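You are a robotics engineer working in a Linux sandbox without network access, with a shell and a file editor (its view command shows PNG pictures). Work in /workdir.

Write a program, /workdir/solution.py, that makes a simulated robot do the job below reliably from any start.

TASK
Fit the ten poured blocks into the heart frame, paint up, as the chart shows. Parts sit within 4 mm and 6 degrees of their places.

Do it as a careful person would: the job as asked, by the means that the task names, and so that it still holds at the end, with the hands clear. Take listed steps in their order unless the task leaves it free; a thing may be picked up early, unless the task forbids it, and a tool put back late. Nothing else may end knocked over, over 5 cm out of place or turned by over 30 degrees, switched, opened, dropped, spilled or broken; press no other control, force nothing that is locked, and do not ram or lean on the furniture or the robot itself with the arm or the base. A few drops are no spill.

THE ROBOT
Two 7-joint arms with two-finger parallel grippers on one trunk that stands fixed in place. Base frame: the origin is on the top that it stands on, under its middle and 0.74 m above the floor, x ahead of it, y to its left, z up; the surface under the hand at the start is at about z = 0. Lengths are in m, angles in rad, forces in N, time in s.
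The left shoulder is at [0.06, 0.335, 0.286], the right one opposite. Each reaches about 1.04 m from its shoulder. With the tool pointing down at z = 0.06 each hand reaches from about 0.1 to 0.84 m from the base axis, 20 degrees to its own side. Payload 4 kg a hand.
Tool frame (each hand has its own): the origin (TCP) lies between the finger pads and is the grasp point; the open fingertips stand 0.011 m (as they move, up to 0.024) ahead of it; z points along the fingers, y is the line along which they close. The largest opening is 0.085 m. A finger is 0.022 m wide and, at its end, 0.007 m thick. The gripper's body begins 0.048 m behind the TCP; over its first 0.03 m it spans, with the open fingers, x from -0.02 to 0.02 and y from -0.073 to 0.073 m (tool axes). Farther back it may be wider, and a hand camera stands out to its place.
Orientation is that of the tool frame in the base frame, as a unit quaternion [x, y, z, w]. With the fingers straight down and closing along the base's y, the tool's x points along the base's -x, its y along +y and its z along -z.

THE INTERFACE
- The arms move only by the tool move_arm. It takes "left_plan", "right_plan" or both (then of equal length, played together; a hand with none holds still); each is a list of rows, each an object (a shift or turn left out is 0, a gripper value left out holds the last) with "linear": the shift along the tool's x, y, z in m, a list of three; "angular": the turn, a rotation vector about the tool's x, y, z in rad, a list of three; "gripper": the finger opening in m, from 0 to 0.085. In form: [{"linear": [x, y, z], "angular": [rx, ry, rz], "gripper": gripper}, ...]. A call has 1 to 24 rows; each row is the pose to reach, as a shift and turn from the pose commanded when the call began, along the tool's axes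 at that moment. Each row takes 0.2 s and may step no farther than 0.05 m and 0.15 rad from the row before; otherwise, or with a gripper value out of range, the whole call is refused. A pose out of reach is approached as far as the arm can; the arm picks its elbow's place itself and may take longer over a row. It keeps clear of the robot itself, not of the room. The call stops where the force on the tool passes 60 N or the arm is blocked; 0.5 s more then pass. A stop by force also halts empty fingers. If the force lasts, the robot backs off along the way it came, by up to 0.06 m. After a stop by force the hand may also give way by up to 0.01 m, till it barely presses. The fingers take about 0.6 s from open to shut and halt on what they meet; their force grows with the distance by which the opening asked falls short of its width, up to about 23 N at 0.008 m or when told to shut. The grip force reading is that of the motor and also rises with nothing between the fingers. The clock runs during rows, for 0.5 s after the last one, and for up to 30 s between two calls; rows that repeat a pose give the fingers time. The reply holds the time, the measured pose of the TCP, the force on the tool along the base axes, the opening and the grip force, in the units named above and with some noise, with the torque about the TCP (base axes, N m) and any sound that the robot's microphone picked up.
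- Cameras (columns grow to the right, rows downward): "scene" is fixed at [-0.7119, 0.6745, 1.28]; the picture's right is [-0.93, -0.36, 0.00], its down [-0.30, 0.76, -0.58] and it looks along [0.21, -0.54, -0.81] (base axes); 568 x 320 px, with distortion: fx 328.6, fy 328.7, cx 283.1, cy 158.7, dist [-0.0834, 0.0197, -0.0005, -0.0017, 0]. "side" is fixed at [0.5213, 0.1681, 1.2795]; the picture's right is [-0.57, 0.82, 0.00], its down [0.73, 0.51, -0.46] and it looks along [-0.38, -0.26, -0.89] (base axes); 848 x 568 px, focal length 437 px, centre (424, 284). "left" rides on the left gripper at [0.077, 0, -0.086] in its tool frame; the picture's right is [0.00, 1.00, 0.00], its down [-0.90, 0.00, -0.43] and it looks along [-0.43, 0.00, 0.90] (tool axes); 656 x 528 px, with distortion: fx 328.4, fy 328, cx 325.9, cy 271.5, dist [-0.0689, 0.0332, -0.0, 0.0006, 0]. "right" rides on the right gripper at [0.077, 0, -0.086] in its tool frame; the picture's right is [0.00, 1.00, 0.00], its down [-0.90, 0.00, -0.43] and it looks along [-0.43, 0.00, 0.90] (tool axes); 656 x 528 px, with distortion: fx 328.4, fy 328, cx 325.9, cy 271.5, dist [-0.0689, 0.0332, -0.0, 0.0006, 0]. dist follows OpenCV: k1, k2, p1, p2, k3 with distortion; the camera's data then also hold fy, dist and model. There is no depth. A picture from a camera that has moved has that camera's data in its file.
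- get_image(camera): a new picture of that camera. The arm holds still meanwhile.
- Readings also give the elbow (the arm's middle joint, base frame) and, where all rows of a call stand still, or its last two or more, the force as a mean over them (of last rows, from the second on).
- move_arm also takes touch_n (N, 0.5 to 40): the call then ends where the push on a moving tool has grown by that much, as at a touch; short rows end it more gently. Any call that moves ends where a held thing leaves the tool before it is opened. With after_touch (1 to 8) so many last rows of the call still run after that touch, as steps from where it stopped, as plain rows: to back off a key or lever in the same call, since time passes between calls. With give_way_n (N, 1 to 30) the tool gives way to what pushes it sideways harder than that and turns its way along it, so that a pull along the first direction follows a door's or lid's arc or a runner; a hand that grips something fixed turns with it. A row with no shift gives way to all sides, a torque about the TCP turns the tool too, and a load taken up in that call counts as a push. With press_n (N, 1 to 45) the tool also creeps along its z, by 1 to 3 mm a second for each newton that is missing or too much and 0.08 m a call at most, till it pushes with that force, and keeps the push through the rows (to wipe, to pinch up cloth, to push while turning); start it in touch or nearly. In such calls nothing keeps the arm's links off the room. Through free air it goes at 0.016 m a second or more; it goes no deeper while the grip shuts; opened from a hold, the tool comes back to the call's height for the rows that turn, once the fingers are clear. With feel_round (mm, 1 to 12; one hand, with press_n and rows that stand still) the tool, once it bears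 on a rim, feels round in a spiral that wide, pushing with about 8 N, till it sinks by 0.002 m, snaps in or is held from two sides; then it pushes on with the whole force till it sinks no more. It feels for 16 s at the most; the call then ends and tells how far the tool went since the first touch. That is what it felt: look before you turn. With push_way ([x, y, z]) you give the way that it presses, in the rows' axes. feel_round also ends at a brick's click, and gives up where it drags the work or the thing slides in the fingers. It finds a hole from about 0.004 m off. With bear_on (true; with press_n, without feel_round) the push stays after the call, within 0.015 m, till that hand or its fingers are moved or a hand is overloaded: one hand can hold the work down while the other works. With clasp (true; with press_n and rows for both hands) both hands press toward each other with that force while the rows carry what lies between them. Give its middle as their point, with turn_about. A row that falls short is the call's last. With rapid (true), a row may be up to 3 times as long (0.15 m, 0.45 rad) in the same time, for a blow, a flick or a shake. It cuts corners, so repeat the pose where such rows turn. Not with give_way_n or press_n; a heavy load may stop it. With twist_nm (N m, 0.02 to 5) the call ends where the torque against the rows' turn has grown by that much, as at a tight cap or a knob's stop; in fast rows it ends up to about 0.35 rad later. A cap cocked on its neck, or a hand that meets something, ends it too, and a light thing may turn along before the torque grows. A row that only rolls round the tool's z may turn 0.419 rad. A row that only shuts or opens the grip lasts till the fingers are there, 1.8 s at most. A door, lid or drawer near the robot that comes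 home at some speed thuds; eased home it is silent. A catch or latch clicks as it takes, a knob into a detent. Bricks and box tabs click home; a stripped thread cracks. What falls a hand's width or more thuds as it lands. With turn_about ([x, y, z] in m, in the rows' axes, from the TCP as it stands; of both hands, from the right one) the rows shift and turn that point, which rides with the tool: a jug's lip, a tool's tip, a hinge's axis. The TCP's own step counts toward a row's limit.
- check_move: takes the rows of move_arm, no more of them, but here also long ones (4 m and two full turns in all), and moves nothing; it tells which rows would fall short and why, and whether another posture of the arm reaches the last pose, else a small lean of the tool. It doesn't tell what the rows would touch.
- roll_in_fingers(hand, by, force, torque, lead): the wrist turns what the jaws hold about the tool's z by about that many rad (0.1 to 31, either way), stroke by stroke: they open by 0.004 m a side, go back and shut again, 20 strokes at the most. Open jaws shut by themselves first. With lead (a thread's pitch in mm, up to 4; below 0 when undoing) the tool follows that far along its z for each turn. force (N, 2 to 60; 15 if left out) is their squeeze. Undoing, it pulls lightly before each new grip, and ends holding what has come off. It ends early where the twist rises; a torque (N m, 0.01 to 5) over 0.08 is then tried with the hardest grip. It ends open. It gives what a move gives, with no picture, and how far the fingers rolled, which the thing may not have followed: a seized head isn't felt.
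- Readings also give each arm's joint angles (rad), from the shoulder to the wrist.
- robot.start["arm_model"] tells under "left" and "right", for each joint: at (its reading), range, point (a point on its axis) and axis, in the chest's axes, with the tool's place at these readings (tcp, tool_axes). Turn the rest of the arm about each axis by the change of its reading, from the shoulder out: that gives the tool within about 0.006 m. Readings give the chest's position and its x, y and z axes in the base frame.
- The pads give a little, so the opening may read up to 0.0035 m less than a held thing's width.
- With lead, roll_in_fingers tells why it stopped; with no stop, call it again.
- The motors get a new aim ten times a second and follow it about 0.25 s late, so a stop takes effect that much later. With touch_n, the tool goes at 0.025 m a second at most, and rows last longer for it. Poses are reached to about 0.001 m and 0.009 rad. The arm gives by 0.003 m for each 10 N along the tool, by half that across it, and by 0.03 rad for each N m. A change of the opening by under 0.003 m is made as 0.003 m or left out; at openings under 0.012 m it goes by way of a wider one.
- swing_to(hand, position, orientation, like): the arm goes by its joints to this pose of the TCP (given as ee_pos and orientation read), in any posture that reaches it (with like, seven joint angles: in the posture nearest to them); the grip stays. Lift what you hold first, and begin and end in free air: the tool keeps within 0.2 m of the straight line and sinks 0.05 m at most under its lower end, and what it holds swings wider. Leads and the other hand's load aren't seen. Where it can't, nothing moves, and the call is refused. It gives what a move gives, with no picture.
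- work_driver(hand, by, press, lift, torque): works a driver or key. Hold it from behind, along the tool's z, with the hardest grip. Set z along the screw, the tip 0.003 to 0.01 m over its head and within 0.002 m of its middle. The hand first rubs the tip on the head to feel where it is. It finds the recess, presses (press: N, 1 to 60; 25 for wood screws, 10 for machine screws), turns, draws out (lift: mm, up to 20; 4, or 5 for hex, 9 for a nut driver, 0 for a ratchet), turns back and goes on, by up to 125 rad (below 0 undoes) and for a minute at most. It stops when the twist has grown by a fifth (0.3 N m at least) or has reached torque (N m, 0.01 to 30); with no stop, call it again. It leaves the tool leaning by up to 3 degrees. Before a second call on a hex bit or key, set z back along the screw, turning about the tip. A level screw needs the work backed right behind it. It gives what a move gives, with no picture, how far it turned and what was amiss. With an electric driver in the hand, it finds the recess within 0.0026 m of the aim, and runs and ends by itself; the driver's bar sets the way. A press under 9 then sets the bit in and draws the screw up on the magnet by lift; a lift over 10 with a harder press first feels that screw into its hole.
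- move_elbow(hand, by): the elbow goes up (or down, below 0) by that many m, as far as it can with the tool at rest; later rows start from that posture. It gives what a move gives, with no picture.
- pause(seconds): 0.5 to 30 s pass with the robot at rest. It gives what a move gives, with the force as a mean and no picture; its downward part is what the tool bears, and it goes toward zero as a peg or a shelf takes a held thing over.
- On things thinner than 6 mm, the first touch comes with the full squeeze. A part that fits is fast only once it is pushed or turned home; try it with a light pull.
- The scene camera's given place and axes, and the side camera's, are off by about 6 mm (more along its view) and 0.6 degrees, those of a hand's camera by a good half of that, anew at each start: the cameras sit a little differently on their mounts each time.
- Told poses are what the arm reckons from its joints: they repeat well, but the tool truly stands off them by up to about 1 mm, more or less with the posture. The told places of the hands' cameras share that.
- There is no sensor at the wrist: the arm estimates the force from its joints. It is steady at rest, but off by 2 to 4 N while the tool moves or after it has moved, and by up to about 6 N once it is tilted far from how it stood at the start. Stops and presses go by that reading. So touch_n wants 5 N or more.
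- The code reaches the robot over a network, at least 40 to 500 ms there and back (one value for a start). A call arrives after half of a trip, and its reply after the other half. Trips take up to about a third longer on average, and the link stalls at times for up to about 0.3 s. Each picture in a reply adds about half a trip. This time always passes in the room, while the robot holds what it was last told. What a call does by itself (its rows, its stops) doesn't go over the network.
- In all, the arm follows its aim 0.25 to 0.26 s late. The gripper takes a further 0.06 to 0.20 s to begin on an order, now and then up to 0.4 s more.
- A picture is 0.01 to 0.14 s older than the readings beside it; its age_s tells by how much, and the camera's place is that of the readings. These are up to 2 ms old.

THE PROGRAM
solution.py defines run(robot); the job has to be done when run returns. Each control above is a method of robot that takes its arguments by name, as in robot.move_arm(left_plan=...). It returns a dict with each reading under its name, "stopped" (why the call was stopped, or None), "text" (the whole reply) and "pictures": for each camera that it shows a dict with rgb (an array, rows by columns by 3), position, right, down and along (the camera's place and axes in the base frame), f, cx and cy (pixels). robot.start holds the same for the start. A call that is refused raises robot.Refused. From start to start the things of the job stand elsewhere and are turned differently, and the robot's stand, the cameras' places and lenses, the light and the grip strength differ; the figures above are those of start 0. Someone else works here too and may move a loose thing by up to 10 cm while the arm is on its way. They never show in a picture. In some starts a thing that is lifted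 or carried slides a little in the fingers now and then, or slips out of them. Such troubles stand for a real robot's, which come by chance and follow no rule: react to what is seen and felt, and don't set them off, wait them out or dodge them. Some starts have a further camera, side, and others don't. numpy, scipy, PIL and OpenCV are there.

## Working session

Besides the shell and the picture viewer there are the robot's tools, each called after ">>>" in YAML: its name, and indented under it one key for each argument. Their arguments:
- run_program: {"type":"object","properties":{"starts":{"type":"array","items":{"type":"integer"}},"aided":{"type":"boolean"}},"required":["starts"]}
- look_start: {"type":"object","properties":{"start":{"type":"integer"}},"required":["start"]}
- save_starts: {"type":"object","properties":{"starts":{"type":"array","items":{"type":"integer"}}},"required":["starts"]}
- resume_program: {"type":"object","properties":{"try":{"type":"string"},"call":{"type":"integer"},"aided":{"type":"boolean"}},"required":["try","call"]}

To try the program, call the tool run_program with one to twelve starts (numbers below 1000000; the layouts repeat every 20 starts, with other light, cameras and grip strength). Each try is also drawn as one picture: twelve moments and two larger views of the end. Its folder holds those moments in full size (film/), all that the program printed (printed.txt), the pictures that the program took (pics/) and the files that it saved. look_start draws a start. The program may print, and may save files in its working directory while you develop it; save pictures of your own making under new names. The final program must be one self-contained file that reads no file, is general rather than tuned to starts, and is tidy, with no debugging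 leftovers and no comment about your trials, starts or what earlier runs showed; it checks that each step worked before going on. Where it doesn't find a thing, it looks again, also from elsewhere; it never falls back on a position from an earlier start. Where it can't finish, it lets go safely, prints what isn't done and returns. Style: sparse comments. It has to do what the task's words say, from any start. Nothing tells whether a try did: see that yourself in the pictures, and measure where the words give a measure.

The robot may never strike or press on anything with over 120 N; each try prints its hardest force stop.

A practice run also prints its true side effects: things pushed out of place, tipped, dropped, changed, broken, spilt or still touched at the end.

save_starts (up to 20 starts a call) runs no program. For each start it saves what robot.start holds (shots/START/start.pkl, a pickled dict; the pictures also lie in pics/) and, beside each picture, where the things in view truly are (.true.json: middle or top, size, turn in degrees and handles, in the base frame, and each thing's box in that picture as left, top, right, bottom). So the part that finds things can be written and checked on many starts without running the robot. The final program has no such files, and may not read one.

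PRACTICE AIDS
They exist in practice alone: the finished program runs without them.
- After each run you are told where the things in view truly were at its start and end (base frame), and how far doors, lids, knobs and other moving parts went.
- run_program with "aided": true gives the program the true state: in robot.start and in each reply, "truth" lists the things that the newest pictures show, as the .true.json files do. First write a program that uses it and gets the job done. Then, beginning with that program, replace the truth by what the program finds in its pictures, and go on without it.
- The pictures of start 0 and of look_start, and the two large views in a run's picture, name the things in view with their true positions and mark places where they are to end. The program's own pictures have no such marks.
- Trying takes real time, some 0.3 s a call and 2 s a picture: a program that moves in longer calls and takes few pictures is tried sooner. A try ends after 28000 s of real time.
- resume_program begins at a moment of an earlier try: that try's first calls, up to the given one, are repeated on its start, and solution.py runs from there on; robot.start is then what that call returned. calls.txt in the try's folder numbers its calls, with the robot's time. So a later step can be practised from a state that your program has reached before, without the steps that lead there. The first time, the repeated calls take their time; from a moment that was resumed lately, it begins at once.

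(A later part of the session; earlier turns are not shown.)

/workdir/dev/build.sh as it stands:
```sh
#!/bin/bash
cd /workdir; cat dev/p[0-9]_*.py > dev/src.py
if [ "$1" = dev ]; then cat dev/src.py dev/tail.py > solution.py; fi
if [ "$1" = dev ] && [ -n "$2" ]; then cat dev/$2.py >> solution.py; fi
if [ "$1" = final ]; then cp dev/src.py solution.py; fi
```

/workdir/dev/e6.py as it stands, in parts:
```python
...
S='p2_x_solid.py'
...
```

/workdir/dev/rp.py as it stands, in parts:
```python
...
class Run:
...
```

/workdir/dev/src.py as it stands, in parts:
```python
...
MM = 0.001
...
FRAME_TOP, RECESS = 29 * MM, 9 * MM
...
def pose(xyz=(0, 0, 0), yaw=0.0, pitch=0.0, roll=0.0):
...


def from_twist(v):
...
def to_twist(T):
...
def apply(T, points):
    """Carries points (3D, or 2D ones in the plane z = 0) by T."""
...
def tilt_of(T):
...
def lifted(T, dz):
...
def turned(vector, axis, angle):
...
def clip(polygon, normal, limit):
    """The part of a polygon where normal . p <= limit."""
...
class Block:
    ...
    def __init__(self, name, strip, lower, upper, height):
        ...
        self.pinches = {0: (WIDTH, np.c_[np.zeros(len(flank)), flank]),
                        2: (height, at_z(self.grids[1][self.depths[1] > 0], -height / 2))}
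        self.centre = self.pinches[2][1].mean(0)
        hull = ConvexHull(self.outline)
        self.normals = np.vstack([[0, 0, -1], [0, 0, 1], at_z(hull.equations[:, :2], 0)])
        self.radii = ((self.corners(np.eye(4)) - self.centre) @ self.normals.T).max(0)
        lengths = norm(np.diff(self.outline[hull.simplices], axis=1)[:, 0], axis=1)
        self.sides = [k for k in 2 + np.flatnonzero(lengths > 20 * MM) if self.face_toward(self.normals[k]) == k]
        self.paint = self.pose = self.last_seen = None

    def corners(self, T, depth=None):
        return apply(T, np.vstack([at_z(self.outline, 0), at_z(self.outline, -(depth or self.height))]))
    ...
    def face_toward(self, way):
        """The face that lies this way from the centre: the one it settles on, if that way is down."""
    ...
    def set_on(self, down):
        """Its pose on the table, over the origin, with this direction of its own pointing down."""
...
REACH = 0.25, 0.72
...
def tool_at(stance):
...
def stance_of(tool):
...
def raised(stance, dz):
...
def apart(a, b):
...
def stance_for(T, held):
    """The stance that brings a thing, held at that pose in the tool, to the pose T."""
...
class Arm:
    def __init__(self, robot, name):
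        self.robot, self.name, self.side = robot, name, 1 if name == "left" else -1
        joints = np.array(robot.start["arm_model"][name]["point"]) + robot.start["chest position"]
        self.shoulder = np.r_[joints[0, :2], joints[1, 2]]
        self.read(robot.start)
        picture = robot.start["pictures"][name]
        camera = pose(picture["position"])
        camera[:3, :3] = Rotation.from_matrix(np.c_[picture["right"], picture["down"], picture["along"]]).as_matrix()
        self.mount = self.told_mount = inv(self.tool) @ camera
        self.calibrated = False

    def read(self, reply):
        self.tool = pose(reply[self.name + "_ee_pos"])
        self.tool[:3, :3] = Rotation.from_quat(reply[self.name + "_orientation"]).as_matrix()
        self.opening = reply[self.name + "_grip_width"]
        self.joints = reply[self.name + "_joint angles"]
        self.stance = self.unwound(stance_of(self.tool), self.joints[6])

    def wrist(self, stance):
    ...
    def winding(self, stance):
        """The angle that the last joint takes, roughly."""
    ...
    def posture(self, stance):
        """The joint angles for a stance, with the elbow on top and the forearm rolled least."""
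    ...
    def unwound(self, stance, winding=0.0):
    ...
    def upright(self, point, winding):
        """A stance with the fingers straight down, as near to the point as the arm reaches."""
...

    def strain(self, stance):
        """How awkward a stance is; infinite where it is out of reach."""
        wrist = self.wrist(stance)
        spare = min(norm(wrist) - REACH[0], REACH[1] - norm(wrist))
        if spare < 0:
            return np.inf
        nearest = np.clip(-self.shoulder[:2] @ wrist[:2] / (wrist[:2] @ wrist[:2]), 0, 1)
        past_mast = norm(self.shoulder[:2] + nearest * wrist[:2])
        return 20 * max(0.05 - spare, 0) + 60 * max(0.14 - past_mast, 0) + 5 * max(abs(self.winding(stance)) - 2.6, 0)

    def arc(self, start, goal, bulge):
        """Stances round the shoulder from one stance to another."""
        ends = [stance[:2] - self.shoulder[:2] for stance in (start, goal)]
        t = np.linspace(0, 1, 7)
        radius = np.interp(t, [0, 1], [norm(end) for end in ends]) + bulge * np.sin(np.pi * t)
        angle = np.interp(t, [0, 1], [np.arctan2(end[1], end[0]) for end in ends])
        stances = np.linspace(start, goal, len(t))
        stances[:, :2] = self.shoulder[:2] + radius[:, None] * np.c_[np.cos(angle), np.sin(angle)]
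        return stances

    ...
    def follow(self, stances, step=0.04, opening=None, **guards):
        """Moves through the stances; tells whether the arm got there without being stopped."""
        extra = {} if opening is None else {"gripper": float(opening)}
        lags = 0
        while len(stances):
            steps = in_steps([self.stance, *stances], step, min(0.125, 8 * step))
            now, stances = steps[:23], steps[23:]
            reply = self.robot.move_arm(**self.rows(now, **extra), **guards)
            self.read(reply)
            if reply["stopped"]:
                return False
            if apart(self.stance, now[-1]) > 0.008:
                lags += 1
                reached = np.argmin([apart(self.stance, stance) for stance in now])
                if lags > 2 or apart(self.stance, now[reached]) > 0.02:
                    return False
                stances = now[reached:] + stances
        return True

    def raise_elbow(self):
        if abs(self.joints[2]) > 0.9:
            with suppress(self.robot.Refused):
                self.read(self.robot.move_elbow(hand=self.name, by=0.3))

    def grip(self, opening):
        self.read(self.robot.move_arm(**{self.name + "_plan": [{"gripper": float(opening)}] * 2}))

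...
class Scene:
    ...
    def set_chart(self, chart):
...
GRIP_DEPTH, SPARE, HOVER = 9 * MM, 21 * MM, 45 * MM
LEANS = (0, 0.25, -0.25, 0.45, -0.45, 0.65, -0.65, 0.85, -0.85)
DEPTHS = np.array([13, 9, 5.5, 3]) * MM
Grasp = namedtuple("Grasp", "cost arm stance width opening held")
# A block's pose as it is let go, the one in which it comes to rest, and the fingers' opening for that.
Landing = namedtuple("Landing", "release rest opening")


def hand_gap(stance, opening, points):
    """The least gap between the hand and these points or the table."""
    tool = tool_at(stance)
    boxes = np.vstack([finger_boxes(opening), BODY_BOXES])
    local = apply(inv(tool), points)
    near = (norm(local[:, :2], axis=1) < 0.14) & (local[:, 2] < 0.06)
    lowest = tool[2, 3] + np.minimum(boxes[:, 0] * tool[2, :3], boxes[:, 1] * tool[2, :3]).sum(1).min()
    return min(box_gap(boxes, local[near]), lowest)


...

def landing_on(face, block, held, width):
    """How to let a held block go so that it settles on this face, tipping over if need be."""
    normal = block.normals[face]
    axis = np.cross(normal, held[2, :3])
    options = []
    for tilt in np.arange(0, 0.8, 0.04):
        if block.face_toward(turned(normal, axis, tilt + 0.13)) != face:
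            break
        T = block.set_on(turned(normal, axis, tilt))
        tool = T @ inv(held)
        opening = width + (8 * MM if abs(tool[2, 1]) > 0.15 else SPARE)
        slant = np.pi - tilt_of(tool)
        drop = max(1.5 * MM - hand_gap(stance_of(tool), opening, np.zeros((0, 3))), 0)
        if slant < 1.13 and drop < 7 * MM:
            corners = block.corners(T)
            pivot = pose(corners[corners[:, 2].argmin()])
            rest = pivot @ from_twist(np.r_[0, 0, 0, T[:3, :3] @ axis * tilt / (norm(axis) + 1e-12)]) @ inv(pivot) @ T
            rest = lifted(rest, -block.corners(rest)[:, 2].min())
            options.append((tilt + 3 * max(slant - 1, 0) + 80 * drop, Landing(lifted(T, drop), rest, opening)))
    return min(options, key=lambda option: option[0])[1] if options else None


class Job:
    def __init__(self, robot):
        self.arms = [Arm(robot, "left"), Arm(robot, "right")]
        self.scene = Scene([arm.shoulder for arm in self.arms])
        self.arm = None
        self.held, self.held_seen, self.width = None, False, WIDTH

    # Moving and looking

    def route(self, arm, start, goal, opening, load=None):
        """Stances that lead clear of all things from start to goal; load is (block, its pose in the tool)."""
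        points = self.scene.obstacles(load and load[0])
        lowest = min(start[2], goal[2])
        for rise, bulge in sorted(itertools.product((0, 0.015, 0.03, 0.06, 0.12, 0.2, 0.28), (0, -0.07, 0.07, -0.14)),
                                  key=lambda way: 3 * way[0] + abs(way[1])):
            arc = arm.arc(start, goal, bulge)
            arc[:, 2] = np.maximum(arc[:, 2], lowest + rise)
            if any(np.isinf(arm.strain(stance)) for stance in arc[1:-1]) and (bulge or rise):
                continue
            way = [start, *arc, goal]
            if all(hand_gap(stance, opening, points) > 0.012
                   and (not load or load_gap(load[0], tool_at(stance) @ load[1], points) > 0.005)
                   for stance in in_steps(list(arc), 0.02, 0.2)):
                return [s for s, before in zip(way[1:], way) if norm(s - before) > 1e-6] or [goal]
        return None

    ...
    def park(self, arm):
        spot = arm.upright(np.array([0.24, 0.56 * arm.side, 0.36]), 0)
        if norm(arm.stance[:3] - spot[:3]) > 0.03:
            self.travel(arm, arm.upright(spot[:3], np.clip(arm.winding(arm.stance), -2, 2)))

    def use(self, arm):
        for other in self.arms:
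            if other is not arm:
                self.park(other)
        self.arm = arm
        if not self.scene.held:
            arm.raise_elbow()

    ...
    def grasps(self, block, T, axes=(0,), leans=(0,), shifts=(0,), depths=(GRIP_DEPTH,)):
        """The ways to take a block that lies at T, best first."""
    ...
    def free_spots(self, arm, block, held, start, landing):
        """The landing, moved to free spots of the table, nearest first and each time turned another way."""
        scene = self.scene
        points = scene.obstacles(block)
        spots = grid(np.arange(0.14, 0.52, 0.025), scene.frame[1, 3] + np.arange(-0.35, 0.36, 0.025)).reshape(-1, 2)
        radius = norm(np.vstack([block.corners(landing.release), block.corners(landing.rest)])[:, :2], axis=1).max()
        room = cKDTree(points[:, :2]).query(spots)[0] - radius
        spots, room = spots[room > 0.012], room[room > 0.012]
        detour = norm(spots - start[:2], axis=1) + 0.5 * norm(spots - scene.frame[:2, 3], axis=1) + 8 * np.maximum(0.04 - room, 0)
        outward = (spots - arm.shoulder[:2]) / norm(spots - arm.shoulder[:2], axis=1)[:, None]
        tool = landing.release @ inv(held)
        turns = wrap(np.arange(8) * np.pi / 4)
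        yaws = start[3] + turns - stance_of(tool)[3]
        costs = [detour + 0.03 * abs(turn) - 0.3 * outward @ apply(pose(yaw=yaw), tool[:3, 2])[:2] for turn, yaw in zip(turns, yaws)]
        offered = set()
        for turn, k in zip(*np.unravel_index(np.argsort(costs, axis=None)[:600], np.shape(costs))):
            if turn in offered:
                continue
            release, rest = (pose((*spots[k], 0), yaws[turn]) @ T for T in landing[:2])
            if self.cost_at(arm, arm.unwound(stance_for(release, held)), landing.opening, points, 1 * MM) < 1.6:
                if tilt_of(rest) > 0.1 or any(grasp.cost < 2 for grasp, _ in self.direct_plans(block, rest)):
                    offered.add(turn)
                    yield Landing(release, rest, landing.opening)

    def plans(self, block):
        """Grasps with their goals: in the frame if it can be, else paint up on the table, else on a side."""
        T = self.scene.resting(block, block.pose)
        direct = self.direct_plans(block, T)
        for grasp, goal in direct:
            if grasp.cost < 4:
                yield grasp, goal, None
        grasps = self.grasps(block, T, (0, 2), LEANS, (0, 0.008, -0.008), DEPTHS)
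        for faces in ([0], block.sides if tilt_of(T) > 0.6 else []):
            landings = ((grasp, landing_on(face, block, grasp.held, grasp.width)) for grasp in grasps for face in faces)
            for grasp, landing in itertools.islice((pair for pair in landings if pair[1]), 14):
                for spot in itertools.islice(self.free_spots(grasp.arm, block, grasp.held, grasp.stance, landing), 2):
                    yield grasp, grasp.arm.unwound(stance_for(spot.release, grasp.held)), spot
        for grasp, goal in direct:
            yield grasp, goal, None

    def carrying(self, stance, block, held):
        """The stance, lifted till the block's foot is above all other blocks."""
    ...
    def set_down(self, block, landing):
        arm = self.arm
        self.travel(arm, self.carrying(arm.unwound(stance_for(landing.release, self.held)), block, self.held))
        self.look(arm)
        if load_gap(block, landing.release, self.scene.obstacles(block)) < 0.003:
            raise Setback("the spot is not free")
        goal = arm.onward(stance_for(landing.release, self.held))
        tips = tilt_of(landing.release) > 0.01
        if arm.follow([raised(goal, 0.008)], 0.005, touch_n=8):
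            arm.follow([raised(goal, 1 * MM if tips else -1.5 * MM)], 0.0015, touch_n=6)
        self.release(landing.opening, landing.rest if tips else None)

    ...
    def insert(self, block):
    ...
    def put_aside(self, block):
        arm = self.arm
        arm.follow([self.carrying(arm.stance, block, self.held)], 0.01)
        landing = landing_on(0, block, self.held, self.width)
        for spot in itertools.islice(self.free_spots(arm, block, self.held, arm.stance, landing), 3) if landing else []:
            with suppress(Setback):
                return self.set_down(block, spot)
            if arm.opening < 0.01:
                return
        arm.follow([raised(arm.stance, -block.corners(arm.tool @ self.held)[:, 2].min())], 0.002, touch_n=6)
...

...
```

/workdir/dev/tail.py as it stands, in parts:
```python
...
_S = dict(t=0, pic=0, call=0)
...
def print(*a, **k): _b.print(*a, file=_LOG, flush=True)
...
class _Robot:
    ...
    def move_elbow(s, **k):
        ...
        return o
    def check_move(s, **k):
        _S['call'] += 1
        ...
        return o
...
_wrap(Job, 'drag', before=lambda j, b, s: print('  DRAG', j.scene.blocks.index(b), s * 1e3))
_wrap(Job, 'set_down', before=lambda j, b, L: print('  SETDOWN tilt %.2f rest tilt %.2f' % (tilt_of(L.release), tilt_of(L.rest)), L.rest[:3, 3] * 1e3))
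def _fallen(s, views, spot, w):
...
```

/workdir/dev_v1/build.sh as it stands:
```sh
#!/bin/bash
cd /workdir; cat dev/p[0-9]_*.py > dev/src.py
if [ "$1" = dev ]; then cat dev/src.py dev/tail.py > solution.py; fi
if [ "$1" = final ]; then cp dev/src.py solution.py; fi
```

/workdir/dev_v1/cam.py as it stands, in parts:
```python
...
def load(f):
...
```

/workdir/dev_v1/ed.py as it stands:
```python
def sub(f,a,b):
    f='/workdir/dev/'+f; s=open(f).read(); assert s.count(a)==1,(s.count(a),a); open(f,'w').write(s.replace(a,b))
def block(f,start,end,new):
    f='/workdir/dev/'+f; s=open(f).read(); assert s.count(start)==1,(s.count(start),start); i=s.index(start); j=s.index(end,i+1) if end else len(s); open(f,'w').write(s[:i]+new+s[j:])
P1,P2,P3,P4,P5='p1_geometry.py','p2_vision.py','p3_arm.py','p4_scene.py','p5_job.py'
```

View /workdir/v/a.png

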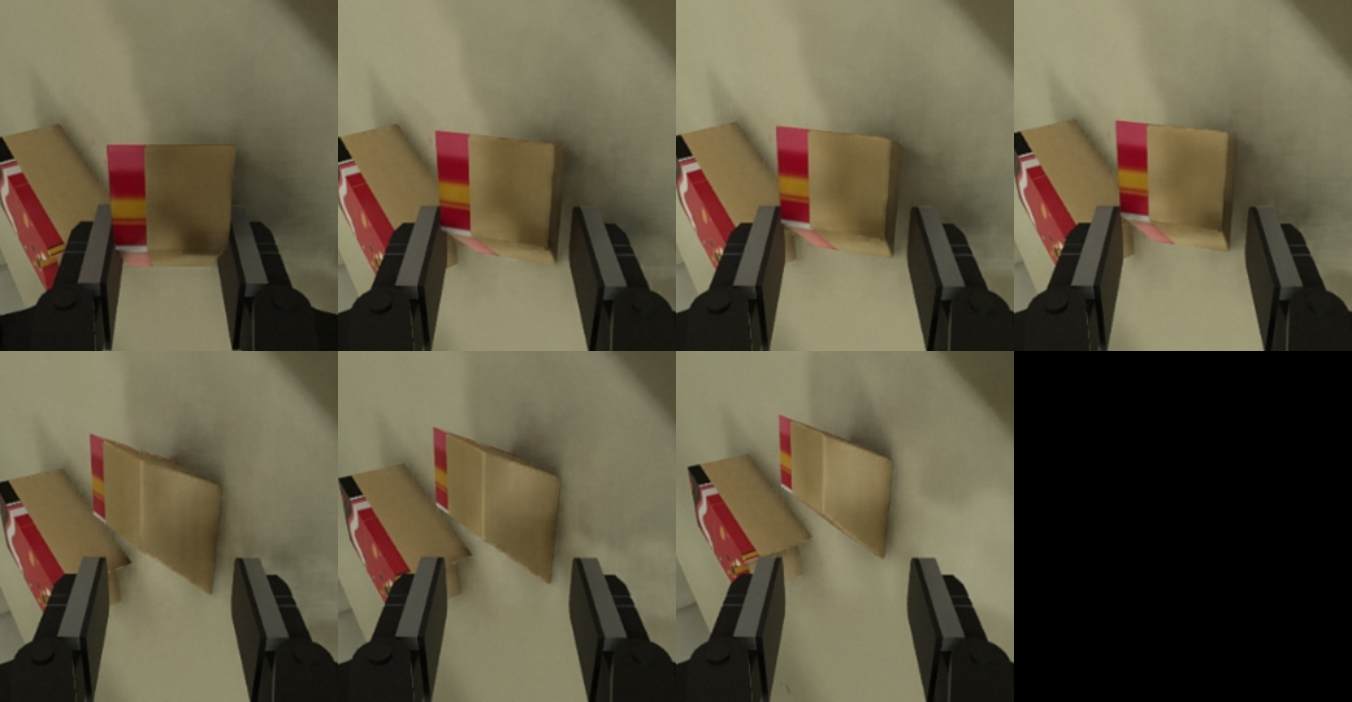

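```bash
cd /workdir; python3 - <<'E'
import sys; sys.path.insert(0,'dev')
from ed import *
sub(P3,'''        self.shoulder = np.r_[joints[0, :2], joints[1, 2]]
        self.read(robot.start)
''','''        self.shoulder = np.r_[joints[0, :2], joints[1, 2]]
        self.read(robot.start, anew=True)
''')
sub(P3,"        self.calibrated = False\n","        self.calibrated = self.stuck = False\n")
sub(P3,"    def read(self, reply):","    def read(self, reply, anew=False):")
sub(P3,'''        self.stance = self.unwound(stance_of(self.tool), self.joints[6])
''','''        self.stance = self.unwound(stance_of(self.tool), self.joints[6] if anew else self.winding(self.stance))
''')
block(P3,"    def strain(self, stance):","    def arc(",'''    def spare_reach(self, stance):
        return min(norm(self.wrist(stance)) - REACH[0], REACH[1] - norm(self.wrist(stance)))

    def strain(self, stance):
        """How awkward a stance is; infinite where it is out of reach."""
        spare = self.spare_reach(stance)
        if spare < 0:
            return np.inf
        way, (*_, roll, bend, twist) = self.wrist(stance)[:2], self.posture(stance)
        past_mast = norm(self.shoulder[:2] + way * np.clip(-self.shoulder[:2] @ way / (way @ way), 0, 1))
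        past_other_arm = norm(self.shoulder[:2] * [0, 2] + way)
        excess = [0.05 - spare, 0.14 - past_mast, 0.2 - past_other_arm,
                  0.2 - np.sin(bend) * np.cos(roll), abs(bend) - 1.85, abs(twist) - 2.6]
        return np.maximum(excess, 0) @ [20, 60, 30, 4, 5, 5]

''')
sub(P3,'''                if lags > 2 or apart(self.stance, now[reached]) > 0.02:
                    return False
''','''                if lags > 2 or apart(self.stance, now[reached]) > 0.02:
                    self.stuck = True
                    return False
''')
block(P3,"    def raise_elbow(self):","    def grip(",'''    def straighten(self):
        """Brings the arm back to its usual posture, if its elbow has sunk or its wrist has turned over."""
        if abs(self.joints[2]) > 0.9:
            with suppress(self.robot.Refused):
                self.read(self.robot.move_elbow(hand=self.name, by=0.3))
        if not (self.stuck or abs(self.joints[2]) > 1.4 or np.sin(self.joints[5]) * np.cos(self.joints[4]) < -0.2
                or self.joints[5] < -0.3):
            return
        self.follow([raised(self.stance, max(0.33 - self.stance[2], 0))])
        for spot in (self.stance[:2], (0.3, 0.3 * self.side)):
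            goal = self.upright(np.r_[spot, 0.36], 0)
            with suppress(self.robot.Refused):
                self.read(self.robot.swing_to(hand=self.name, position=goal[:3].tolist(), like=self.posture(goal).tolist(),
                                              orientation=Rotation.from_matrix(tool_at(goal)[:3, :3]).as_quat().tolist()), anew=True)
                self.stuck = False
                return

''')
sub(P5,"            arm.raise_elbow()","            arm.straighten()")
sub(P5,"if any(np.isinf(arm.strain(stance)) for stance in arc[1:-1]) and (bulge or rise):","if any(arm.spare_reach(stance) < 0 for stance in arc[1:-1]) and (bulge or rise):")
sub(P5,'''        if norm(arm.stance[:3] - spot[:3]) > 0.03:
''','''        if norm(arm.stance[:3] - spot[:3]) > 0.03:
            arm.straighten()
''')
block(P5,"# A block's pose as it is let go","def hand_gap",'''# A block's pose as it is let go, the one in which it comes to rest, and the fingers' opening for that.
Landing = namedtuple("Landing", "risk release rest opening")


''')
block(P5,"def landing_on(","class Job:",'''def landing_on(face, block, held, width):
    """How to let a held block go so that it settles on this face, tipping over if need be."""
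    normal = block.normals[face]
    axis = np.cross(normal, held[2, :3])
    axis /= norm(axis) + 1e-12
    tilts = list(itertools.takewhile(lambda t: block.face_toward(turned(normal, axis, t)) == face, np.arange(0, 1.2, 0.04)))
    options = []
    for tilt in tilts:
        down = turned(normal, axis, tilt)
        slant = np.arccos(np.clip(down @ held[2, :3], -1, 1))
        if slant > 1.13:
            continue
        T = block.set_on(down)
        tool = T @ inv(held)
        opening = width + (8 * MM if abs(tool[2, 1]) > 0.15 else SPARE)
        drop = max(2 * MM - hand_gap(stance_of(tool), opening, np.zeros((0, 3))), 0)
        margin = tilts[-1] - tilt - drop / 0.02
        if margin > 0.08 and drop < 7 * MM:
            corners = block.corners(T)
            pivot = pose(corners[corners[:, 2].argmin()])
            rest = pivot @ from_twist(np.r_[0, 0, 0, T[:3, :3] @ axis * tilt]) @ inv(pivot) @ T
            risk = 3 * tilt + 25 * max(0.3 - margin, 0) + 6 * max(slant - 0.8, 0) + 200 * drop
            options.append(Landing(risk, lifted(T, drop), lifted(rest, -block.corners(rest)[:, 2].min()), opening))
            if tilt == 0 and drop == 0 and slant < 0.8:
                break
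    return min(options, key=lambda landing: landing.risk, default=None)


''')
sub(P5,"            release, rest = (pose((*spots[k], 0), yaws[turn]) @ T for T in landing[:2])","            release, rest = (pose((*spots[k], 0), yaws[turn]) @ T for T in (landing.release, landing.rest))")
sub(P5,"yield Landing(release, rest, landing.opening)","yield landing._replace(release=release, rest=rest)")
sub(P5,'''        spots, room = spots[room > 0.012], room[room > 0.012]
''','''        for spot in block.awkward_spots[-3:]:
            room[norm(spots - spot, axis=1) < 0.05] = 0
        spots, room = spots[room > 0.012], room[room > 0.012]
''')
block(P5,"        grasps = self.grasps(block, T, (0, 2), LEANS,","        for grasp, goal in direct:\n            yield",'''        block.awkward_spots.append(T[:2, 3])
        # From an end face a block can be turned paint up in one go; from the other sides it has to tip.
        effort = {0: 0} | {face: 5 + 3 * abs(block.normals[face, 0]) for face in block.sides if tilt_of(T) > 0.6}
        lying_on = block.face_toward(-T[2, :3])
        options = []
        for grasp, face in itertools.product(self.grasps(block, T, (0, 2), LEANS, (0, 0.008, -0.008), DEPTHS)[:90], effort):
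            landing = landing_on(face, block, grasp.held, grasp.width)
            if landing:
                options.append((grasp.cost + landing.risk + effort[face] + 4 * (0 < face == lying_on), grasp, landing))
        for _, grasp, landing in sorted(options, key=lambda option: option[0])[:30]:
            for spot in itertools.islice(self.free_spots(grasp.arm, block, grasp.held, grasp.stance, landing), 2):
                yield grasp, grasp.arm.unwound(stance_for(spot.release, grasp.held)), spot
''')
sub(P1,"        self.paint = self.pose = self.last_seen = None\n","        self.paint = self.pose = self.last_seen = None\n        self.awkward_spots = []\n")
sub(P5,'''        tips = tilt_of(landing.release) > 0.01
''','')
sub(P5,"raised(goal, 1 * MM if tips else -1.5 * MM)","raised(goal, -1.2 * MM)")
sub(P5,"landing.rest if tips else None","landing.rest if tilt_of(landing.release) > 0.01 else None")
sub(P5,"        costs = [detour + 0.03 * abs(turn) - 0.3 * outward @ apply(pose(yaw=yaw), tool[:3, 2])[:2] for turn, yaw in zip(turns, yaws)]\n",
"""        costs = [detour + 0.03 * abs(turn) + 0.3 * np.abs(outward @ apply(pose(yaw=yaw), tool[:3, 2])[:2] - 0.3 * norm(tool[:2, 2]))
                 for turn, yaw in zip(turns, yaws)]
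""")
sub(P5,'''        arm.follow([self.carrying(arm.stance, block, self.held)], 0.01)
        landing''','''        arm.follow([self.carrying(arm.stance, block, self.held)], 0.01)
        arm.straighten()
        landing''')
sub('tail.py',"    def check_move(s, **k):","""    def swing_to(s, **k):
        _S['call'] += 1
        try: o = s.r.swing_to(**k)
        except s.r.Refused as e: print('   swing refused', e); raise
        print('  swing', k['hand'], 'dt%.1f' % (o['t'] - _S['t']), np.array(o[k['hand'] + '_joint angles']), o['stopped']); _S['t'] = o['t']
        return o
    def check_move(s, **k):""")
sub('tail.py',"'  SETDOWN tilt %.2f rest tilt %.2f' % (tilt_of(L.release), tilt_of(L.rest))","'  SETDOWN risk %.1f tilt %.2f rest tilt %.2f' % (L.risk, tilt_of(L.release), tilt_of(L.rest))")
E
dev/build.sh; cat > /tmp/t.py <<'E'
import sys,pickle,time; sys.path.insert(0,'/workdir/dev')
from rp import *
s=pickle.load(open('/workdir/shots/0/start.pkl','rb'))
class R: start=s
j=Job(R); S=j.scene; S.frame=pose((.36,-.1,FRAME_TOP),-1.57); S.set_chart(Run('9/15').rec[-1]['state']['chart'])
for k in (0,2,3,4,7,8,9):
    b=S.blocks[k]
    for face in [1]+b.sides:
        b.pose=pose((.3,.15,0),.7)@b.set_on(b.normals[face]); b.awkward_spots=[]
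        t=time.time(); p=next(j.plans(b),None)
        if p is None: print(k,face,b.normals[face],None); continue
        g,goal,L=p
        print(k,face,b.normals[face],'->',b.face_toward(-L.rest[2,:3]),'cost %.1f risk %.1f tip %.2f'%(g.cost,L.risk,norm(to_twist(inv(L.rest)@L.release)[3:])),g.arm.name,g.stance[3:],goal[3:],'q',g.arm.posture(goal)[4:],'%.1fs'%(time.time()-t))
    b.pose=None
E
python3 /tmp/t.py
```

```text
0 1 [0. 0. 1.] -> 2 cost 2.9 risk 3.2 tip 0.48 right [-0.87  0.85  0.  ] [-5.58  0.    1.09] q [-1.12  1.28 -2.15] 0.6s
0 2 [1. 0. 0.] -> 0 cost 0.8 risk 2.7 tip 0.64 right [-0.87  0.    0.  ] [-5.58 -0.    0.93] q [-1.03  1.15 -2.18] 1.0s
2 1 [0. 0. 1.] -> 4 cost 1.3 risk 2.0 tip 0.40 right [-0.87 -0.25  0.  ] [-0.09  0.85  0.47] q [-1.06  1.15  2.88] 1.0s
2 2 [-1. -0.  0.] -> 0 cost 2.1 risk 2.8 tip 0.60 right [-0.87  0.65  0.  ] [-2.44  0.   -0.97] q [-1.08  1.15  1.03] 0.9s
2 3 [1. 0. 0.] -> 0 cost 1.3 risk 3.0 tip 0.56 right [-0.87  0.25  0.  ] [-5.58  0.    1.01] q [-1.06  1.22 -2.14] 0.9s
2 4 [ 0.36 -0.93  0.  ] -> 0 cost 1.9 risk 1.0 tip 0.32 right [-0.67  0.42 -0.41] [-0.67 -0.8   0.  ] q [0.74 1.3  0.74] 1.5s
3 1 [0. 0. 1.] -> 2 cost 2.5 risk 0.0 tip 0.00 right [-0.87  0.85  0.  ] [-3.23 -0.66 -0.48] q [-0.96  1.01 -0.06] 1.1s
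3 2 [-0.36  0.93  0.  ] -> 0 cost 1.4 risk 1.6 tip 0.52 right [-0.59 -0.23  0.38] [-0.59  0.8   0.  ] q [-0.83  1.12  2.54] 1.7s
3 3 [ 1. -0.  0.] -> 0 cost 1.7 risk 3.1 tip 0.52 right [-0.87  0.45  0.  ] [-5.58  0.    1.05] q [-1.11  1.25 -2.21] 1.2s
3 4 [-1. -0.  0.] -> 0 cost 1.3 risk 3.0 tip 0.56 right [-0.87 -0.25  0.  ] [-2.44  0.   -1.01] q [-1.1   1.18  1.05] 1.1s
3 5 [-0.34 -0.94  0.  ] -> 0 cost 2.3 risk 0.4 tip 0.12 left [ 2.18 -0.61 -0.42] [3.75 0.8  0.  ] q [ 1.08  0.88 -2.89] 1.8s
4 1 [0. 0. 1.] -> 4 cost 2.1 risk 0.5 tip 0.16 right [-0.87  0.65  0.  ] [-0.87 -0.72  0.4 ] q [1.02 1.   0.34] 1.2s
4 2 [-1. -0.  0.] -> 0 cost 1.3 risk 2.9 tip 0.56 right [-0.87  0.25  0.  ] [-2.44  0.   -1.01] q [-1.1   1.18  1.05] 1.3s
4 3 [-0.71 -0.71  0.  ] -> 0 cost 1.3 risk 3.6 tip 0.52 right [-0.09 -0.25  0.  ] [-2.44  0.   -1.05] q [-1.15  1.21  0.99] 1.5s
4 4 [0.34 0.94 0.  ] -> 0 cost 0.8 risk 2.8 tip 0.60 left [0.36 0.   0.  ] [2.71 0.   0.97] q [-1.03  1.01  1.48] 2.0s
4 5 [ 1. -0.  0.] -> 0 cost 2.1 risk 2.9 tip 0.56 right [-0.87  0.65  0.  ] [-5.58 -0.    1.01] q [-1.1   1.18 -2.09] 0.9s
7 1 [0. 0. 1.] -> 5 cost 2.1 risk 1.0 tip 0.32 right [-0.87  0.65  0.  ] [-3.23 -0.56 -0.39] q [-0.9   0.9  -0.14] 1.1s
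7 2 [ 0.71 -0.71  0.  ] -> 0 cost 2.0 risk 3.6 tip 0.52 right [-1.66 -0.45  0.  ] [-5.58 -0.    1.05] q [-1.12  1.25 -2.21] 1.2s
7 3 [ 1. -0.  0.] -> 0 cost 0.8 risk 3.3 tip 0.60 right [-0.87  0.    0.  ] [-5.58  0.    0.97] q [-1.09  1.15 -2.11] 1.4s
7 4 [-1.  0.  0.] -> 0 cost 1.8 risk 3.6 tip 0.52 right [-0.87 -0.25  0.  ] [-2.44  0.   -1.05] q [-1.13  1.23  1.01] 1.0s
7 5 [-0.43  0.9   0.  ] -> 0 cost 1.4 risk 2.9 tip 0.56 left [ 1.14 -0.25  0.  ] [2.71 0.   1.01] q [-1.02  1.05  1.49] 2.0s
8 1 [0. 0. 1.] -> 5 cost 2.1 risk 0.4 tip 0.12 right [-0.87  0.65  0.  ] [-4.01 -0.8   0.  ] q [-1.01  0.99 -0.61] 1.4s
8 2 [ 0.45 -0.89  0.  ] -> 0 cost 2.2 risk 0.4 tip 0.12 left [ 2.41 -0.57  0.56] [3.98 0.8  0.  ] q [ 0.93  0.92 -2.9 ] 2.2s
8 3 [ 1. -0.  0.] -> 0 cost 2.1 risk 3.2 tip 0.48 right [-0.87  0.65  0.  ] [-5.58  0.    1.09] q [-1.12  1.26 -2.06] 0.9s
8 4 [-1.  0.  0.] -> 0 cost 2.5 risk 3.1 tip 0.52 right [-0.87  0.85  0.  ] [-2.44  0.   -1.05] q [-1.1   1.24  1.05] 0.9s
8 5 [-0.  1.  0.] -> 0 cost 1.3 risk 1.6 tip 0.52 right [-0.87 -0.25  0.  ] [-0.87  0.8   0.  ] q [-1.02  0.99  2.48] 2.3s
9 1 [0. 0. 1.] -> 4 cost 2.5 risk 0.1 tip 0.04 right [-0.87  0.85  0.  ] [-3.23 -0.6  -0.55] q [-0.99  1.    0.  ] 1.3s
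9 2 [ 1. -0.  0.] -> 0 cost 2.5 risk 2.9 tip 0.56 right [-0.87  0.85  0.  ] [-5.58  0.    1.01] q [-1.04  1.25 -2.18] 0.9s
9 3 [-1.  0.  0.] -> 0 cost 2.1 risk 3.2 tip 0.48 right [-0.87  0.65  0.  ] [-2.44  0.   -1.09] q [-1.15  1.26  1.04] 0.8s
9 4 [-0.45  0.89  0.  ] -> 0 cost 1.3 risk 1.6 tip 0.52 left [-0.52 -0.22  0.48] [1.05 0.8  0.  ] q [-0.8   1.01  2.8 ] 2.2s
```

```bash
cd /workdir; dev/build.sh dev h_toss
```

```text
(no output)
```

>>> run_program:
  starts: [4,5,10,13]

```text
start 4: the program ran to its end; ended at 807 s after 459 calls; force stops 0; side effects: none; picture: runs/012_start4/film.png
truly, at the start (base frame, m): heart frame middle [0.332, 0.003, 0.015], turned -94.0 degrees; low poured block middle [0.366, -0.19, 0.01], turned 172.0 degrees; medium poured block middle [0.33, 0.338, 0.016], turned -119.0 degrees; medium poured block middle [0.563, -0.27, 0.016], turned -160.0 degrees; medium poured block middle [0.299, 0.195, 0.016], turned 90.0 degrees; tall poured block middle [0.428, -0.373, 0.021], turned -64.0 degrees; tall poured block middle [0.094, -0.088, 0.021], turned -107.0 degrees; medium poured block middle [0.12, -0.177, 0.016], turned 117.0 degrees; medium poured block middle [0.098, 0.184, 0.016], turned -27.0 degrees; medium poured block middle [0.435, -0.268, 0.016], turned -155.0 degrees; low poured block middle [0.422, 0.278, 0.01], turned 174.0 degrees; heart chart middle [0.586, -0.008, 0.133], turned -90.0 degrees
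truly, at the end (base frame, m): heart frame middle [0.331, 0.001, 0.015], turned -94.0 degrees; low poured block middle [0.361, 0.072, 0.03], turned -93.0 degrees; medium poured block middle [0.305, 0.04, 0.036], turned -94.0 degrees; medium poured block middle [0.356, 0.036, 0.036], turned -93.0 degrees; medium poured block middle [0.393, 0.034, 0.036], turned -93.0 degrees; tall poured block middle [0.428, -0.373, 0.021], turned -64.0 degrees; tall poured block middle [0.094, -0.088, 0.021], turned -107.0 degrees; medium poured block middle [0.136, -0.001, 0.016], turned -94.0 degrees; medium poured block middle [0.345, -0.035, 0.036], turned -92.0 degrees; medium poured block middle [0.385, -0.035, 0.036], turned -91.0 degrees; low poured block middle [0.356, -0.072, 0.03], turned -90.0 degrees; steel stopper middle [0.361, -0.556, 0.04], turned -90.0 degrees; steel stopper middle [0.361, -0.614, 0.04], turned -90.0 degrees; yellow collar middle [0.218, -0.56, 0.006], turned -90.0 degrees; purple collar middle [0.283, -0.555, 0.006], turned -90.0 degrees; red collar middle [0.228, -0.625, 0.006], turned -90.0 degrees
t low block: no grasp reaches the block
right low block: no grasp reaches the block
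right low block: no grasp reaches the block
right low block: no grasp reaches the block
right low block: no grasp reaches the block
right low block: no grasp reaches the block
right low block: no grasp reaches the block
right low block: no grasp reaches the block
right low block: no grasp reaches the block
right low block: no grasp reaches the block
right low block: no grasp reaches the block
right low block: no grasp reaches the block
right low block: no grasp reaches the block
right low block: no grasp reaches the block
Not done: right low block, lower right medium block, upper tall block, lower tall block
robot time 807 real 862 cpu 116 pics 133

start 5: the program ran to its end; ended at 1263 s after 517 calls; force stops 0; side effects: none; picture: runs/012_start5/film.png
truly, at the start (base frame, m): heart frame middle [0.343, -0.065, 0.015], turned -87.0 degrees; low poured block middle [0.308, -0.355, 0.01], turned -138.0 degrees; medium poured block middle [0.403, 0.33, 0.016], turned -69.0 degrees; medium poured block middle [0.41, -0.302, 0.016], turned 47.0 degrees; medium poured block middle [0.219, 0.11, 0.016], turned -152.0 degrees; tall poured block middle [0.119, -0.179, 0.021], turned -153.0 degrees; tall poured block middle [0.097, 0.087, 0.021], turned -174.0 degrees; medium poured block middle [0.002, -0.179, 0.016], turned -108.0 degrees; medium poured block middle [0.019, 0.127, 0.016], turned 130.0 degrees; medium poured block middle [0.302, -0.253, 0.016], turned 101.0 degrees; low poured block middle [0.405, 0.198, 0.01], turned 165.0 degrees; heart chart middle [0.578, -0.038, 0.133], turned -89.0 degrees
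truly, at the end (base frame, m): heart frame middle [0.343, -0.065, 0.015], turned -87.0 degrees; low poured block middle [0.365, 0.008, 0.03], turned -86.0 degrees; medium poured block middle [0.33, 0.121, 0.016], turned 111.0 degrees; medium poured block middle [0.363, -0.028, 0.036], turned -88.0 degrees; medium poured block middle [0.401, -0.026, 0.036], turned -87.0 degrees; tall poured block middle [0.119, -0.179, 0.021], turned -153.0 degrees; tall poured block middle [0.097, 0.087, 0.021], turned -174.0 degrees; medium poured block middle [0.002, -0.179, 0.016], turned -108.0 degrees; medium poured block middle [0.019, 0.127, 0.016], turned 130.0 degrees; medium poured block middle [0.302, -0.253, 0.016], turned 101.0 degrees; low poured block middle [0.372, -0.136, 0.03], turned -87.0 degrees; steel stopper middle [0.361, -0.606, 0.04], turned -90.0 degrees; yellow collar middle [0.218, -0.61, 0.006], turned -90.0 degrees; steel stopper middle [0.361, -0.664, 0.04], turned -90.0 degrees; purple collar middle [0.283, -0.605, 0.006], turned -90.0 degrees; red collar middle [0.228, -0.675, 0.006], turned -90.0 degrees
as cut short
lower left medium block: the move was cut short
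lower left medium block: the move was cut short
lower left medium block: the move was cut short
lower left medium block: the move was cut short
lower left medium block: the move was cut short
lower left medium block: the move was cut short
lower left medium block: the move was cut short
lower left medium block: the move was cut short
lower left medium block: the move was cut short
lower left medium block: the move was cut short
lower left medium block: the move was cut short
lower left medium block: the move was cut short
Not done: lower left medium block, upper right medium block, middle right medium block, lower right medium blo
robot time 1263 real 1099 cpu 154 pics 155

start 10: the program ran to its end; ended at 965 s after 578 calls; force stops 0; side effects: none; picture: runs/012_start10/film.png
truly, at the start (base frame, m): heart frame middle [0.387, -0.201, 0.015], turned -87.0 degrees; low poured block middle [0.397, -0.378, 0.01], turned -105.0 degrees; medium poured block middle [0.216, 0.053, 0.016], turned 127.0 degrees; medium poured block middle [0.47, -0.464, 0.016], turned -83.0 degrees; medium poured block middle [0.368, 0.039, 0.016], turned -174.0 degrees; tall poured block middle [0.145, -0.504, 0.021], turned 24.0 degrees; tall poured block middle [0.19, -0.239, 0.021], turned -11.0 degrees; medium poured block middle [0.317, -0.504, 0.016], turned 46.0 degrees; medium poured block middle [0.231, -0.059, 0.016], turned 164.0 degrees; medium poured block middle [0.276, -0.409, 0.016], turned 47.0 degrees; low poured block middle [0.444, 0.012, 0.01], turned -177.0 degrees; heart chart middle [0.63, -0.209, 0.133], turned -91.0 degrees
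truly, at the end (base frame, m): heart frame middle [0.387, -0.201, 0.015], turned -87.0 degrees; low poured block middle [0.405, -0.129, 0.03], turned -83.0 degrees; medium poured block middle [0.356, -0.17, 0.036], turned -87.0 degrees; medium poured block middle [0.406, -0.165, 0.036], turned -87.0 degrees; medium poured block middle [0.444, -0.162, 0.036], turned -87.0 degrees; tall poured block middle [0.145, -0.504, 0.021], turned 24.0 degrees; tall poured block middle [0.19, -0.239, 0.021], turned -11.0 degrees; medium poured block middle [0.317, -0.504, 0.016], turned 46.0 degrees; medium poured block middle [0.404, -0.236, 0.036], turned -87.0 degrees; medium poured block middle [0.446, -0.236, 0.036], turned -89.0 degrees; low poured block middle [0.416, -0.272, 0.03], turned -89.0 degrees; yellow collar middle [0.268, -0.76, 0.006], turned -90.0 degrees; steel stopper middle [0.411, -0.756, 0.04], turned -90.0 degrees; purple collar middle [0.333, -0.755, 0.006], turned -90.0 degrees; red collar middle [0.278, -0.825, 0.006], turned -90.0 degrees; steel stopper middle [0.475, -0.756, 0.04], turned -90.0 degrees
 the block
left low block: no grasp reaches the block
left low block: no grasp reaches the block
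left low block: no grasp reaches the block
left low block: no grasp reaches the block
left low block: no grasp reaches the block
left low block: no grasp reaches the block
left low block: no grasp reaches the block
left low block: no grasp reaches the block
left low block: no grasp reaches the block
left low block: no grasp reaches the block
left low block: no grasp reaches the block
left low block: no grasp reaches the block
left low block: no grasp reaches the block
left low block: no grasp reaches the block
Not done: left low block, lower right medium block, upper tall block, lower tall block
robot time 965 real 1009 cpu 142 pics 165

start 13: the program ran to its end; ended at 567 s after 343 calls; force stops 0; side effects: none; picture: runs/012_start13/film.png
truly, at the start (base frame, m): heart frame middle [0.383, -0.136, 0.015], turned 5.0 degrees; low poured block middle [0.552, -0.423, 0.01], turned -86.0 degrees; medium poured block middle [0.215, 0.184, 0.016], turned -40.0 degrees; medium poured block middle [0.283, -0.376, 0.016], turned 92.0 degrees; medium poured block middle [0.304, 0.084, 0.016], turned 86.0 degrees; tall poured block middle [0.184, -0.362, 0.021], turned 32.0 degrees; tall poured block middle [0.204, -0.117, 0.021], turned -179.0 degrees; medium poured block middle [0.103, -0.133, 0.016], turned -41.0 degrees; medium poured block middle [0.551, 0.145, 0.016], turned -82.0 degrees; medium poured block middle [0.297, -0.295, 0.016], turned -138.0 degrees; low poured block middle [0.462, 0.094, 0.01], turned -15.0 degrees; heart chart middle [0.627, -0.113, 0.133], turned -91.0 degrees
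truly, at the end (base frame, m): heart frame middle [0.383, -0.136, 0.015], turned 5.0 degrees; low poured block middle [0.308, -0.117, 0.03], turned 5.0 degrees; medium poured block middle [0.349, -0.168, 0.036], turned 5.0 degrees; medium poured block middle [0.344, -0.118, 0.036], turned 5.0 degrees; medium poured block middle [0.341, -0.08, 0.036], turned 6.0 degrees; tall poured block middle [0.184, -0.362, 0.021], turned 32.0 degrees; tall poured block middle [0.204, -0.117, 0.021], turned -179.0 degrees; medium poured block middle [0.418, -0.164, 0.036], turned 5.0 degrees; medium poured block middle [0.417, -0.116, 0.036], turned 7.0 degrees; medium poured block middle [0.412, -0.076, 0.036], turned 7.0 degrees; low poured block middle [0.452, -0.098, 0.036], turned 10.0 degrees; heart chart middle [0.627, -0.113, 0.133], turned -91.0 degrees
t low block: no grasp reaches the block
right low block: no grasp reaches the block
right low block: no grasp reaches the block
right low block: no grasp reaches the block
right low block: no grasp reaches the block
right low block: no grasp reaches the block
right low block: no grasp reaches the block
right low block: no grasp reaches the block
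right low block: no grasp reaches the block
right low block: no grasp reaches the block
right low block: no grasp reaches the block
right low block: no grasp reaches the block
right low block: no grasp reaches the block
right low block: no grasp reaches the block
Not done: right low block, lower right medium block, upper tall block, lower tall block
robot time 567 real 615 cpu 71 pics 104
```

```bash
cd /workdir; cat > dev/ev.sh <<'E'
#!/bin/bash
grep -n "^[a-zA-Z=]\|SETDOWN\|DRAG\|solid\|FALLEN\|swing" runs/$1/log.txt | awk '{k=$0; sub(/^[0-9]+:(== c[0-9]+ t[0-9]+)?/,"",k); sub(/\[.*/,"",k); if(k!=p && !(k==pp && n++>3))print; pp=p; p=k}' | cut -c1-${3:-125} | tail -${2:-40}
E
chmod +x dev/ev.sh; for s in 4 5 10 13; do echo "=== $s"; dev/ev.sh 012_start$s 26; done
```

```text
=== 4
286:== c198 t363 block 4 lower left medium block [306.46   4.28  52.83]
295:  SETDOWN risk 0.0 tilt 0.00 rest tilt 0.00 [ 296.45 -195.11   31.  ]
305:== c211 t387 block 4 lower left medium block [ 296.83 -194.26   31.38]
329:== c226 t410 block 7 lower right medium block None
332:== c228 t413 block 5 upper right medium block [ 413.12 -163.95   17.47]
343:  SETDOWN risk 3.5 tilt 0.56 rest tilt 0.00 [ 317.08 -236.22   31.  ]
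353:== c243 t443 block 5 upper right medium block None
355:  swing left dt10.3 [ 1.05  0.68 -0.02  0.7   0.01  1.76 -0.  ] None
358:== c247 t458 block 5 upper right medium block [ 315.69 -238.34   30.9 ]
371:upper right medium block: the move was cut short
377:== c259 t474 block 5 upper right medium block [ 334.15 -197.85   30.94]
401:== c275 t499 block 6 middle right medium block [ 99.34 185.21  30.94]
412:  SETDOWN risk 0.0 tilt 0.00 rest tilt 0.00 [165.46 127.51  31.  ]
435:middle right medium block: the move was cut short
465:== c319 t568 block 7 lower right medium block [ 111.8  -180.95   31.  ]
470:lower right medium block: the move was cut short
478:  swing left dt5.4 [ 1.3   0.42 -0.02  1.15  0.01  1.57 -0.01] None
487:  SETDOWN risk 0.0 tilt 0.00 rest tilt 0.00 [ 184.46 -172.66   31.  ]
497:== c341 t611 block 7 lower right medium block [ 184.46 -173.13   31.23]
523:lower right medium block: the block is not in its place
538:  SETDOWN risk 0.0 tilt 0.00 rest tilt 0.00 [145.38  -0.6   31.  ]
573:lower right medium block: the block is not in its place
587:  SETDOWN risk 0.0 tilt 0.00 rest tilt 0.00 [145.38  -0.94  31.  ]
598:== c406 t714 block 1 right low block [359.04 -72.53  40.49]
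600:right low block: no grasp reaches the block
719:Not done: right low block, lower right medium block, upper tall block, lower tall block
=== 5
577:== c415 t1001 block 4 lower left medium block None
579:  swing left dt7.7 [ 1.74  0.06  0.06  1.63 -0.01  1.45  0.01] None
591:  FALLEN? pic130 4 [327.71 -20.34 119.09]
592:  solid lower left medium block 0.02 [332.82 131.31  31.07] tilt 136 low 2.3
599:lower left medium block: the move was cut short
604:== c435 t1052 block 4 lower left medium block None
606:  swing left dt7.7 [1.72 0.06 0.05 1.63 0.   1.45 0.  ] None
618:  FALLEN? pic136 4 [327.71 -20.34 119.09]
619:  solid lower left medium block 0.03 [327.86 139.89  27.19] tilt 122 low 0.8
626:lower left medium block: the move was cut short
631:== c455 t1104 block 4 lower left medium block None
633:  swing left dt7.7 [ 1.73  0.06  0.06  1.63 -0.    1.45  0.  ] None
645:  FALLEN? pic142 4 [327.71 -20.34 119.09]
646:  solid lower left medium block 0.02 [334.07 130.39  34.33] tilt 126 low 1.9
653:lower left medium block: the move was cut short
658:== c475 t1155 block 4 lower left medium block None
660:  swing left dt7.8 [ 1.74  0.05  0.07  1.63 -0.01  1.45  0.01] None
672:  FALLEN? pic148 4 [327.71 -20.34 119.09]
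673:  solid lower left medium block 0.03 [333.82 136.62  30.78] tilt 134 low -3.5
680:lower left medium block: the move was cut short
685:== c495 t1207 block 4 lower left medium block None
687:  swing left dt7.7 [ 1.75  0.06  0.08  1.63 -0.01  1.45  0.01] None
699:  FALLEN? pic154 4 [327.71 -20.34 119.09]
700:  solid lower left medium block 0.02 [333.38 131.09  36.9 ] tilt 111 low 10.1
707:lower left medium block: the move was cut short
714:Not done: lower left medium block, upper right medium block, middle right medium block, lower right medium block, upper t
=== 10
488:middle right medium block: tossed
494:== c352 t643 block 6 middle right medium block None
506:== c364 t668 block 6 middle right medium block [ 454.32 -188.88   65.56]
511:middle right medium block: the block has been moved
516:== c370 t678 block 6 middle right medium block [ 454.18 -188.73   66.31]
518:  DRAG 6 [21.97  1.19  0.  ]
527:== c379 t704 block 4 lower left medium block None
532:  swing left dt3.5 [ 0.89  0.68 -0.04  0.71  0.03  1.75 -0.02] None
535:== c385 t712 block 6 middle right medium block [ 462.91 -197.58   60.23]
543:  SETDOWN risk 0.0 tilt 0.00 rest tilt 0.00 [440.62  -1.45  31.  ]
553:== c398 t735 block 2 upper left medium block [ 448.67 -156.45   50.78]
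567:upper left medium block: there is no room for the block
571:  SETDOWN risk 0.0 tilt 0.00 rest tilt 0.00 [342.36 -27.49  31.  ]
584:== c419 t759 block 3 middle left medium block [ 406.44 -164.6    51.15]
607:== c434 t777 block 8 upper tall block None
610:== c436 t780 block 4 lower left medium block [ 366.92 -172.16   51.48]
633:lower left medium block: the block is not in its place
638:== c454 t803 block 4 lower left medium block [ 367.94 -170.43   50.86]
661:== c469 t821 block 2 upper left medium block [342.62 -27.77  31.05]
663:  DRAG 3 [-4.28  0.75  0.  ]
672:== c476 t834 block 2 upper left medium block [342.71 -27.44  31.19]
696:== c491 t854 block 6 middle right medium block [441.24  -0.83  31.33]
720:== c506 t875 block 8 upper tall block None
723:== c508 t878 block 0 left low block [ 408.46 -128.89   40.35]
725:left low block: no grasp reaches the block
872:Not done: left low block, lower right medium block, upper tall block, lower tall block
=== 13
190:  SETDOWN risk 0.0 tilt 0.00 rest tilt 0.00 [ 341.64 -360.81   31.  ]
200:== c132 t219 block 3 middle left medium block [ 342.08 -360.37   31.05]
211:middle left medium block: the move was cut short
216:  swing right dt5.1 [ 0.48  0.08  0.04  1.61 -0.    1.45  0.  ] None
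217:  SETDOWN risk 0.0 tilt 0.00 rest tilt 0.00 [ 390.98 -312.53   31.  ]
231:== c155 t256 block 3 middle left medium block [ 391.28 -311.86   30.99]
255:== c170 t279 block 4 lower left medium block [222.45 193.47  31.48]
279:== c186 t306 block 6 middle right medium block [551.81 145.35  31.07]
289:  SETDOWN risk 0.0 tilt 0.00 rest tilt 0.00 [490.35 164.04  31.  ]
299:== c200 t330 block 6 middle right medium block [490.27 164.46  31.71]
310:TOSS 6 (428.6 -124.9 106.2 | -1.415 0.002 0.00)
314:middle right medium block: tossed
320:== c217 t353 block 6 middle right medium block None
332:  FALLEN? pic70 4 [ 377.19 -150.25   31.  ]
333:  solid middle right medium block 0.30 [ 387.34 -135.99   38.42] tilt 91 low 20.3
335:== c228 t373 block 6 middle right medium block [ 373.21 -142.39   38.31]
345:  SETDOWN risk 3.6 tilt 0.56 rest tilt 0.00 [ 387.06 -346.89   31.  ]
355:== c243 t411 block 6 middle right medium block None
358:== c245 t415 block 6 middle right medium block [ 389.29 -336.82   31.01]
382:== c260 t440 block 7 lower right medium block [ 108.38 -125.01   31.01]
392:  SETDOWN risk 0.0 tilt 0.00 rest tilt 0.00 [168.25 -14.63  31.  ]
402:== c274 t464 block 7 lower right medium block [168.65 -13.91  31.54]
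426:lower right medium block: the block is not in its place
431:== c293 t493 block 1 right low block [454.52 -95.38  46.29]
432:right low block: no grasp reaches the block
529:Not done: right low block, lower right medium block, upper tall block, lower tall block
```

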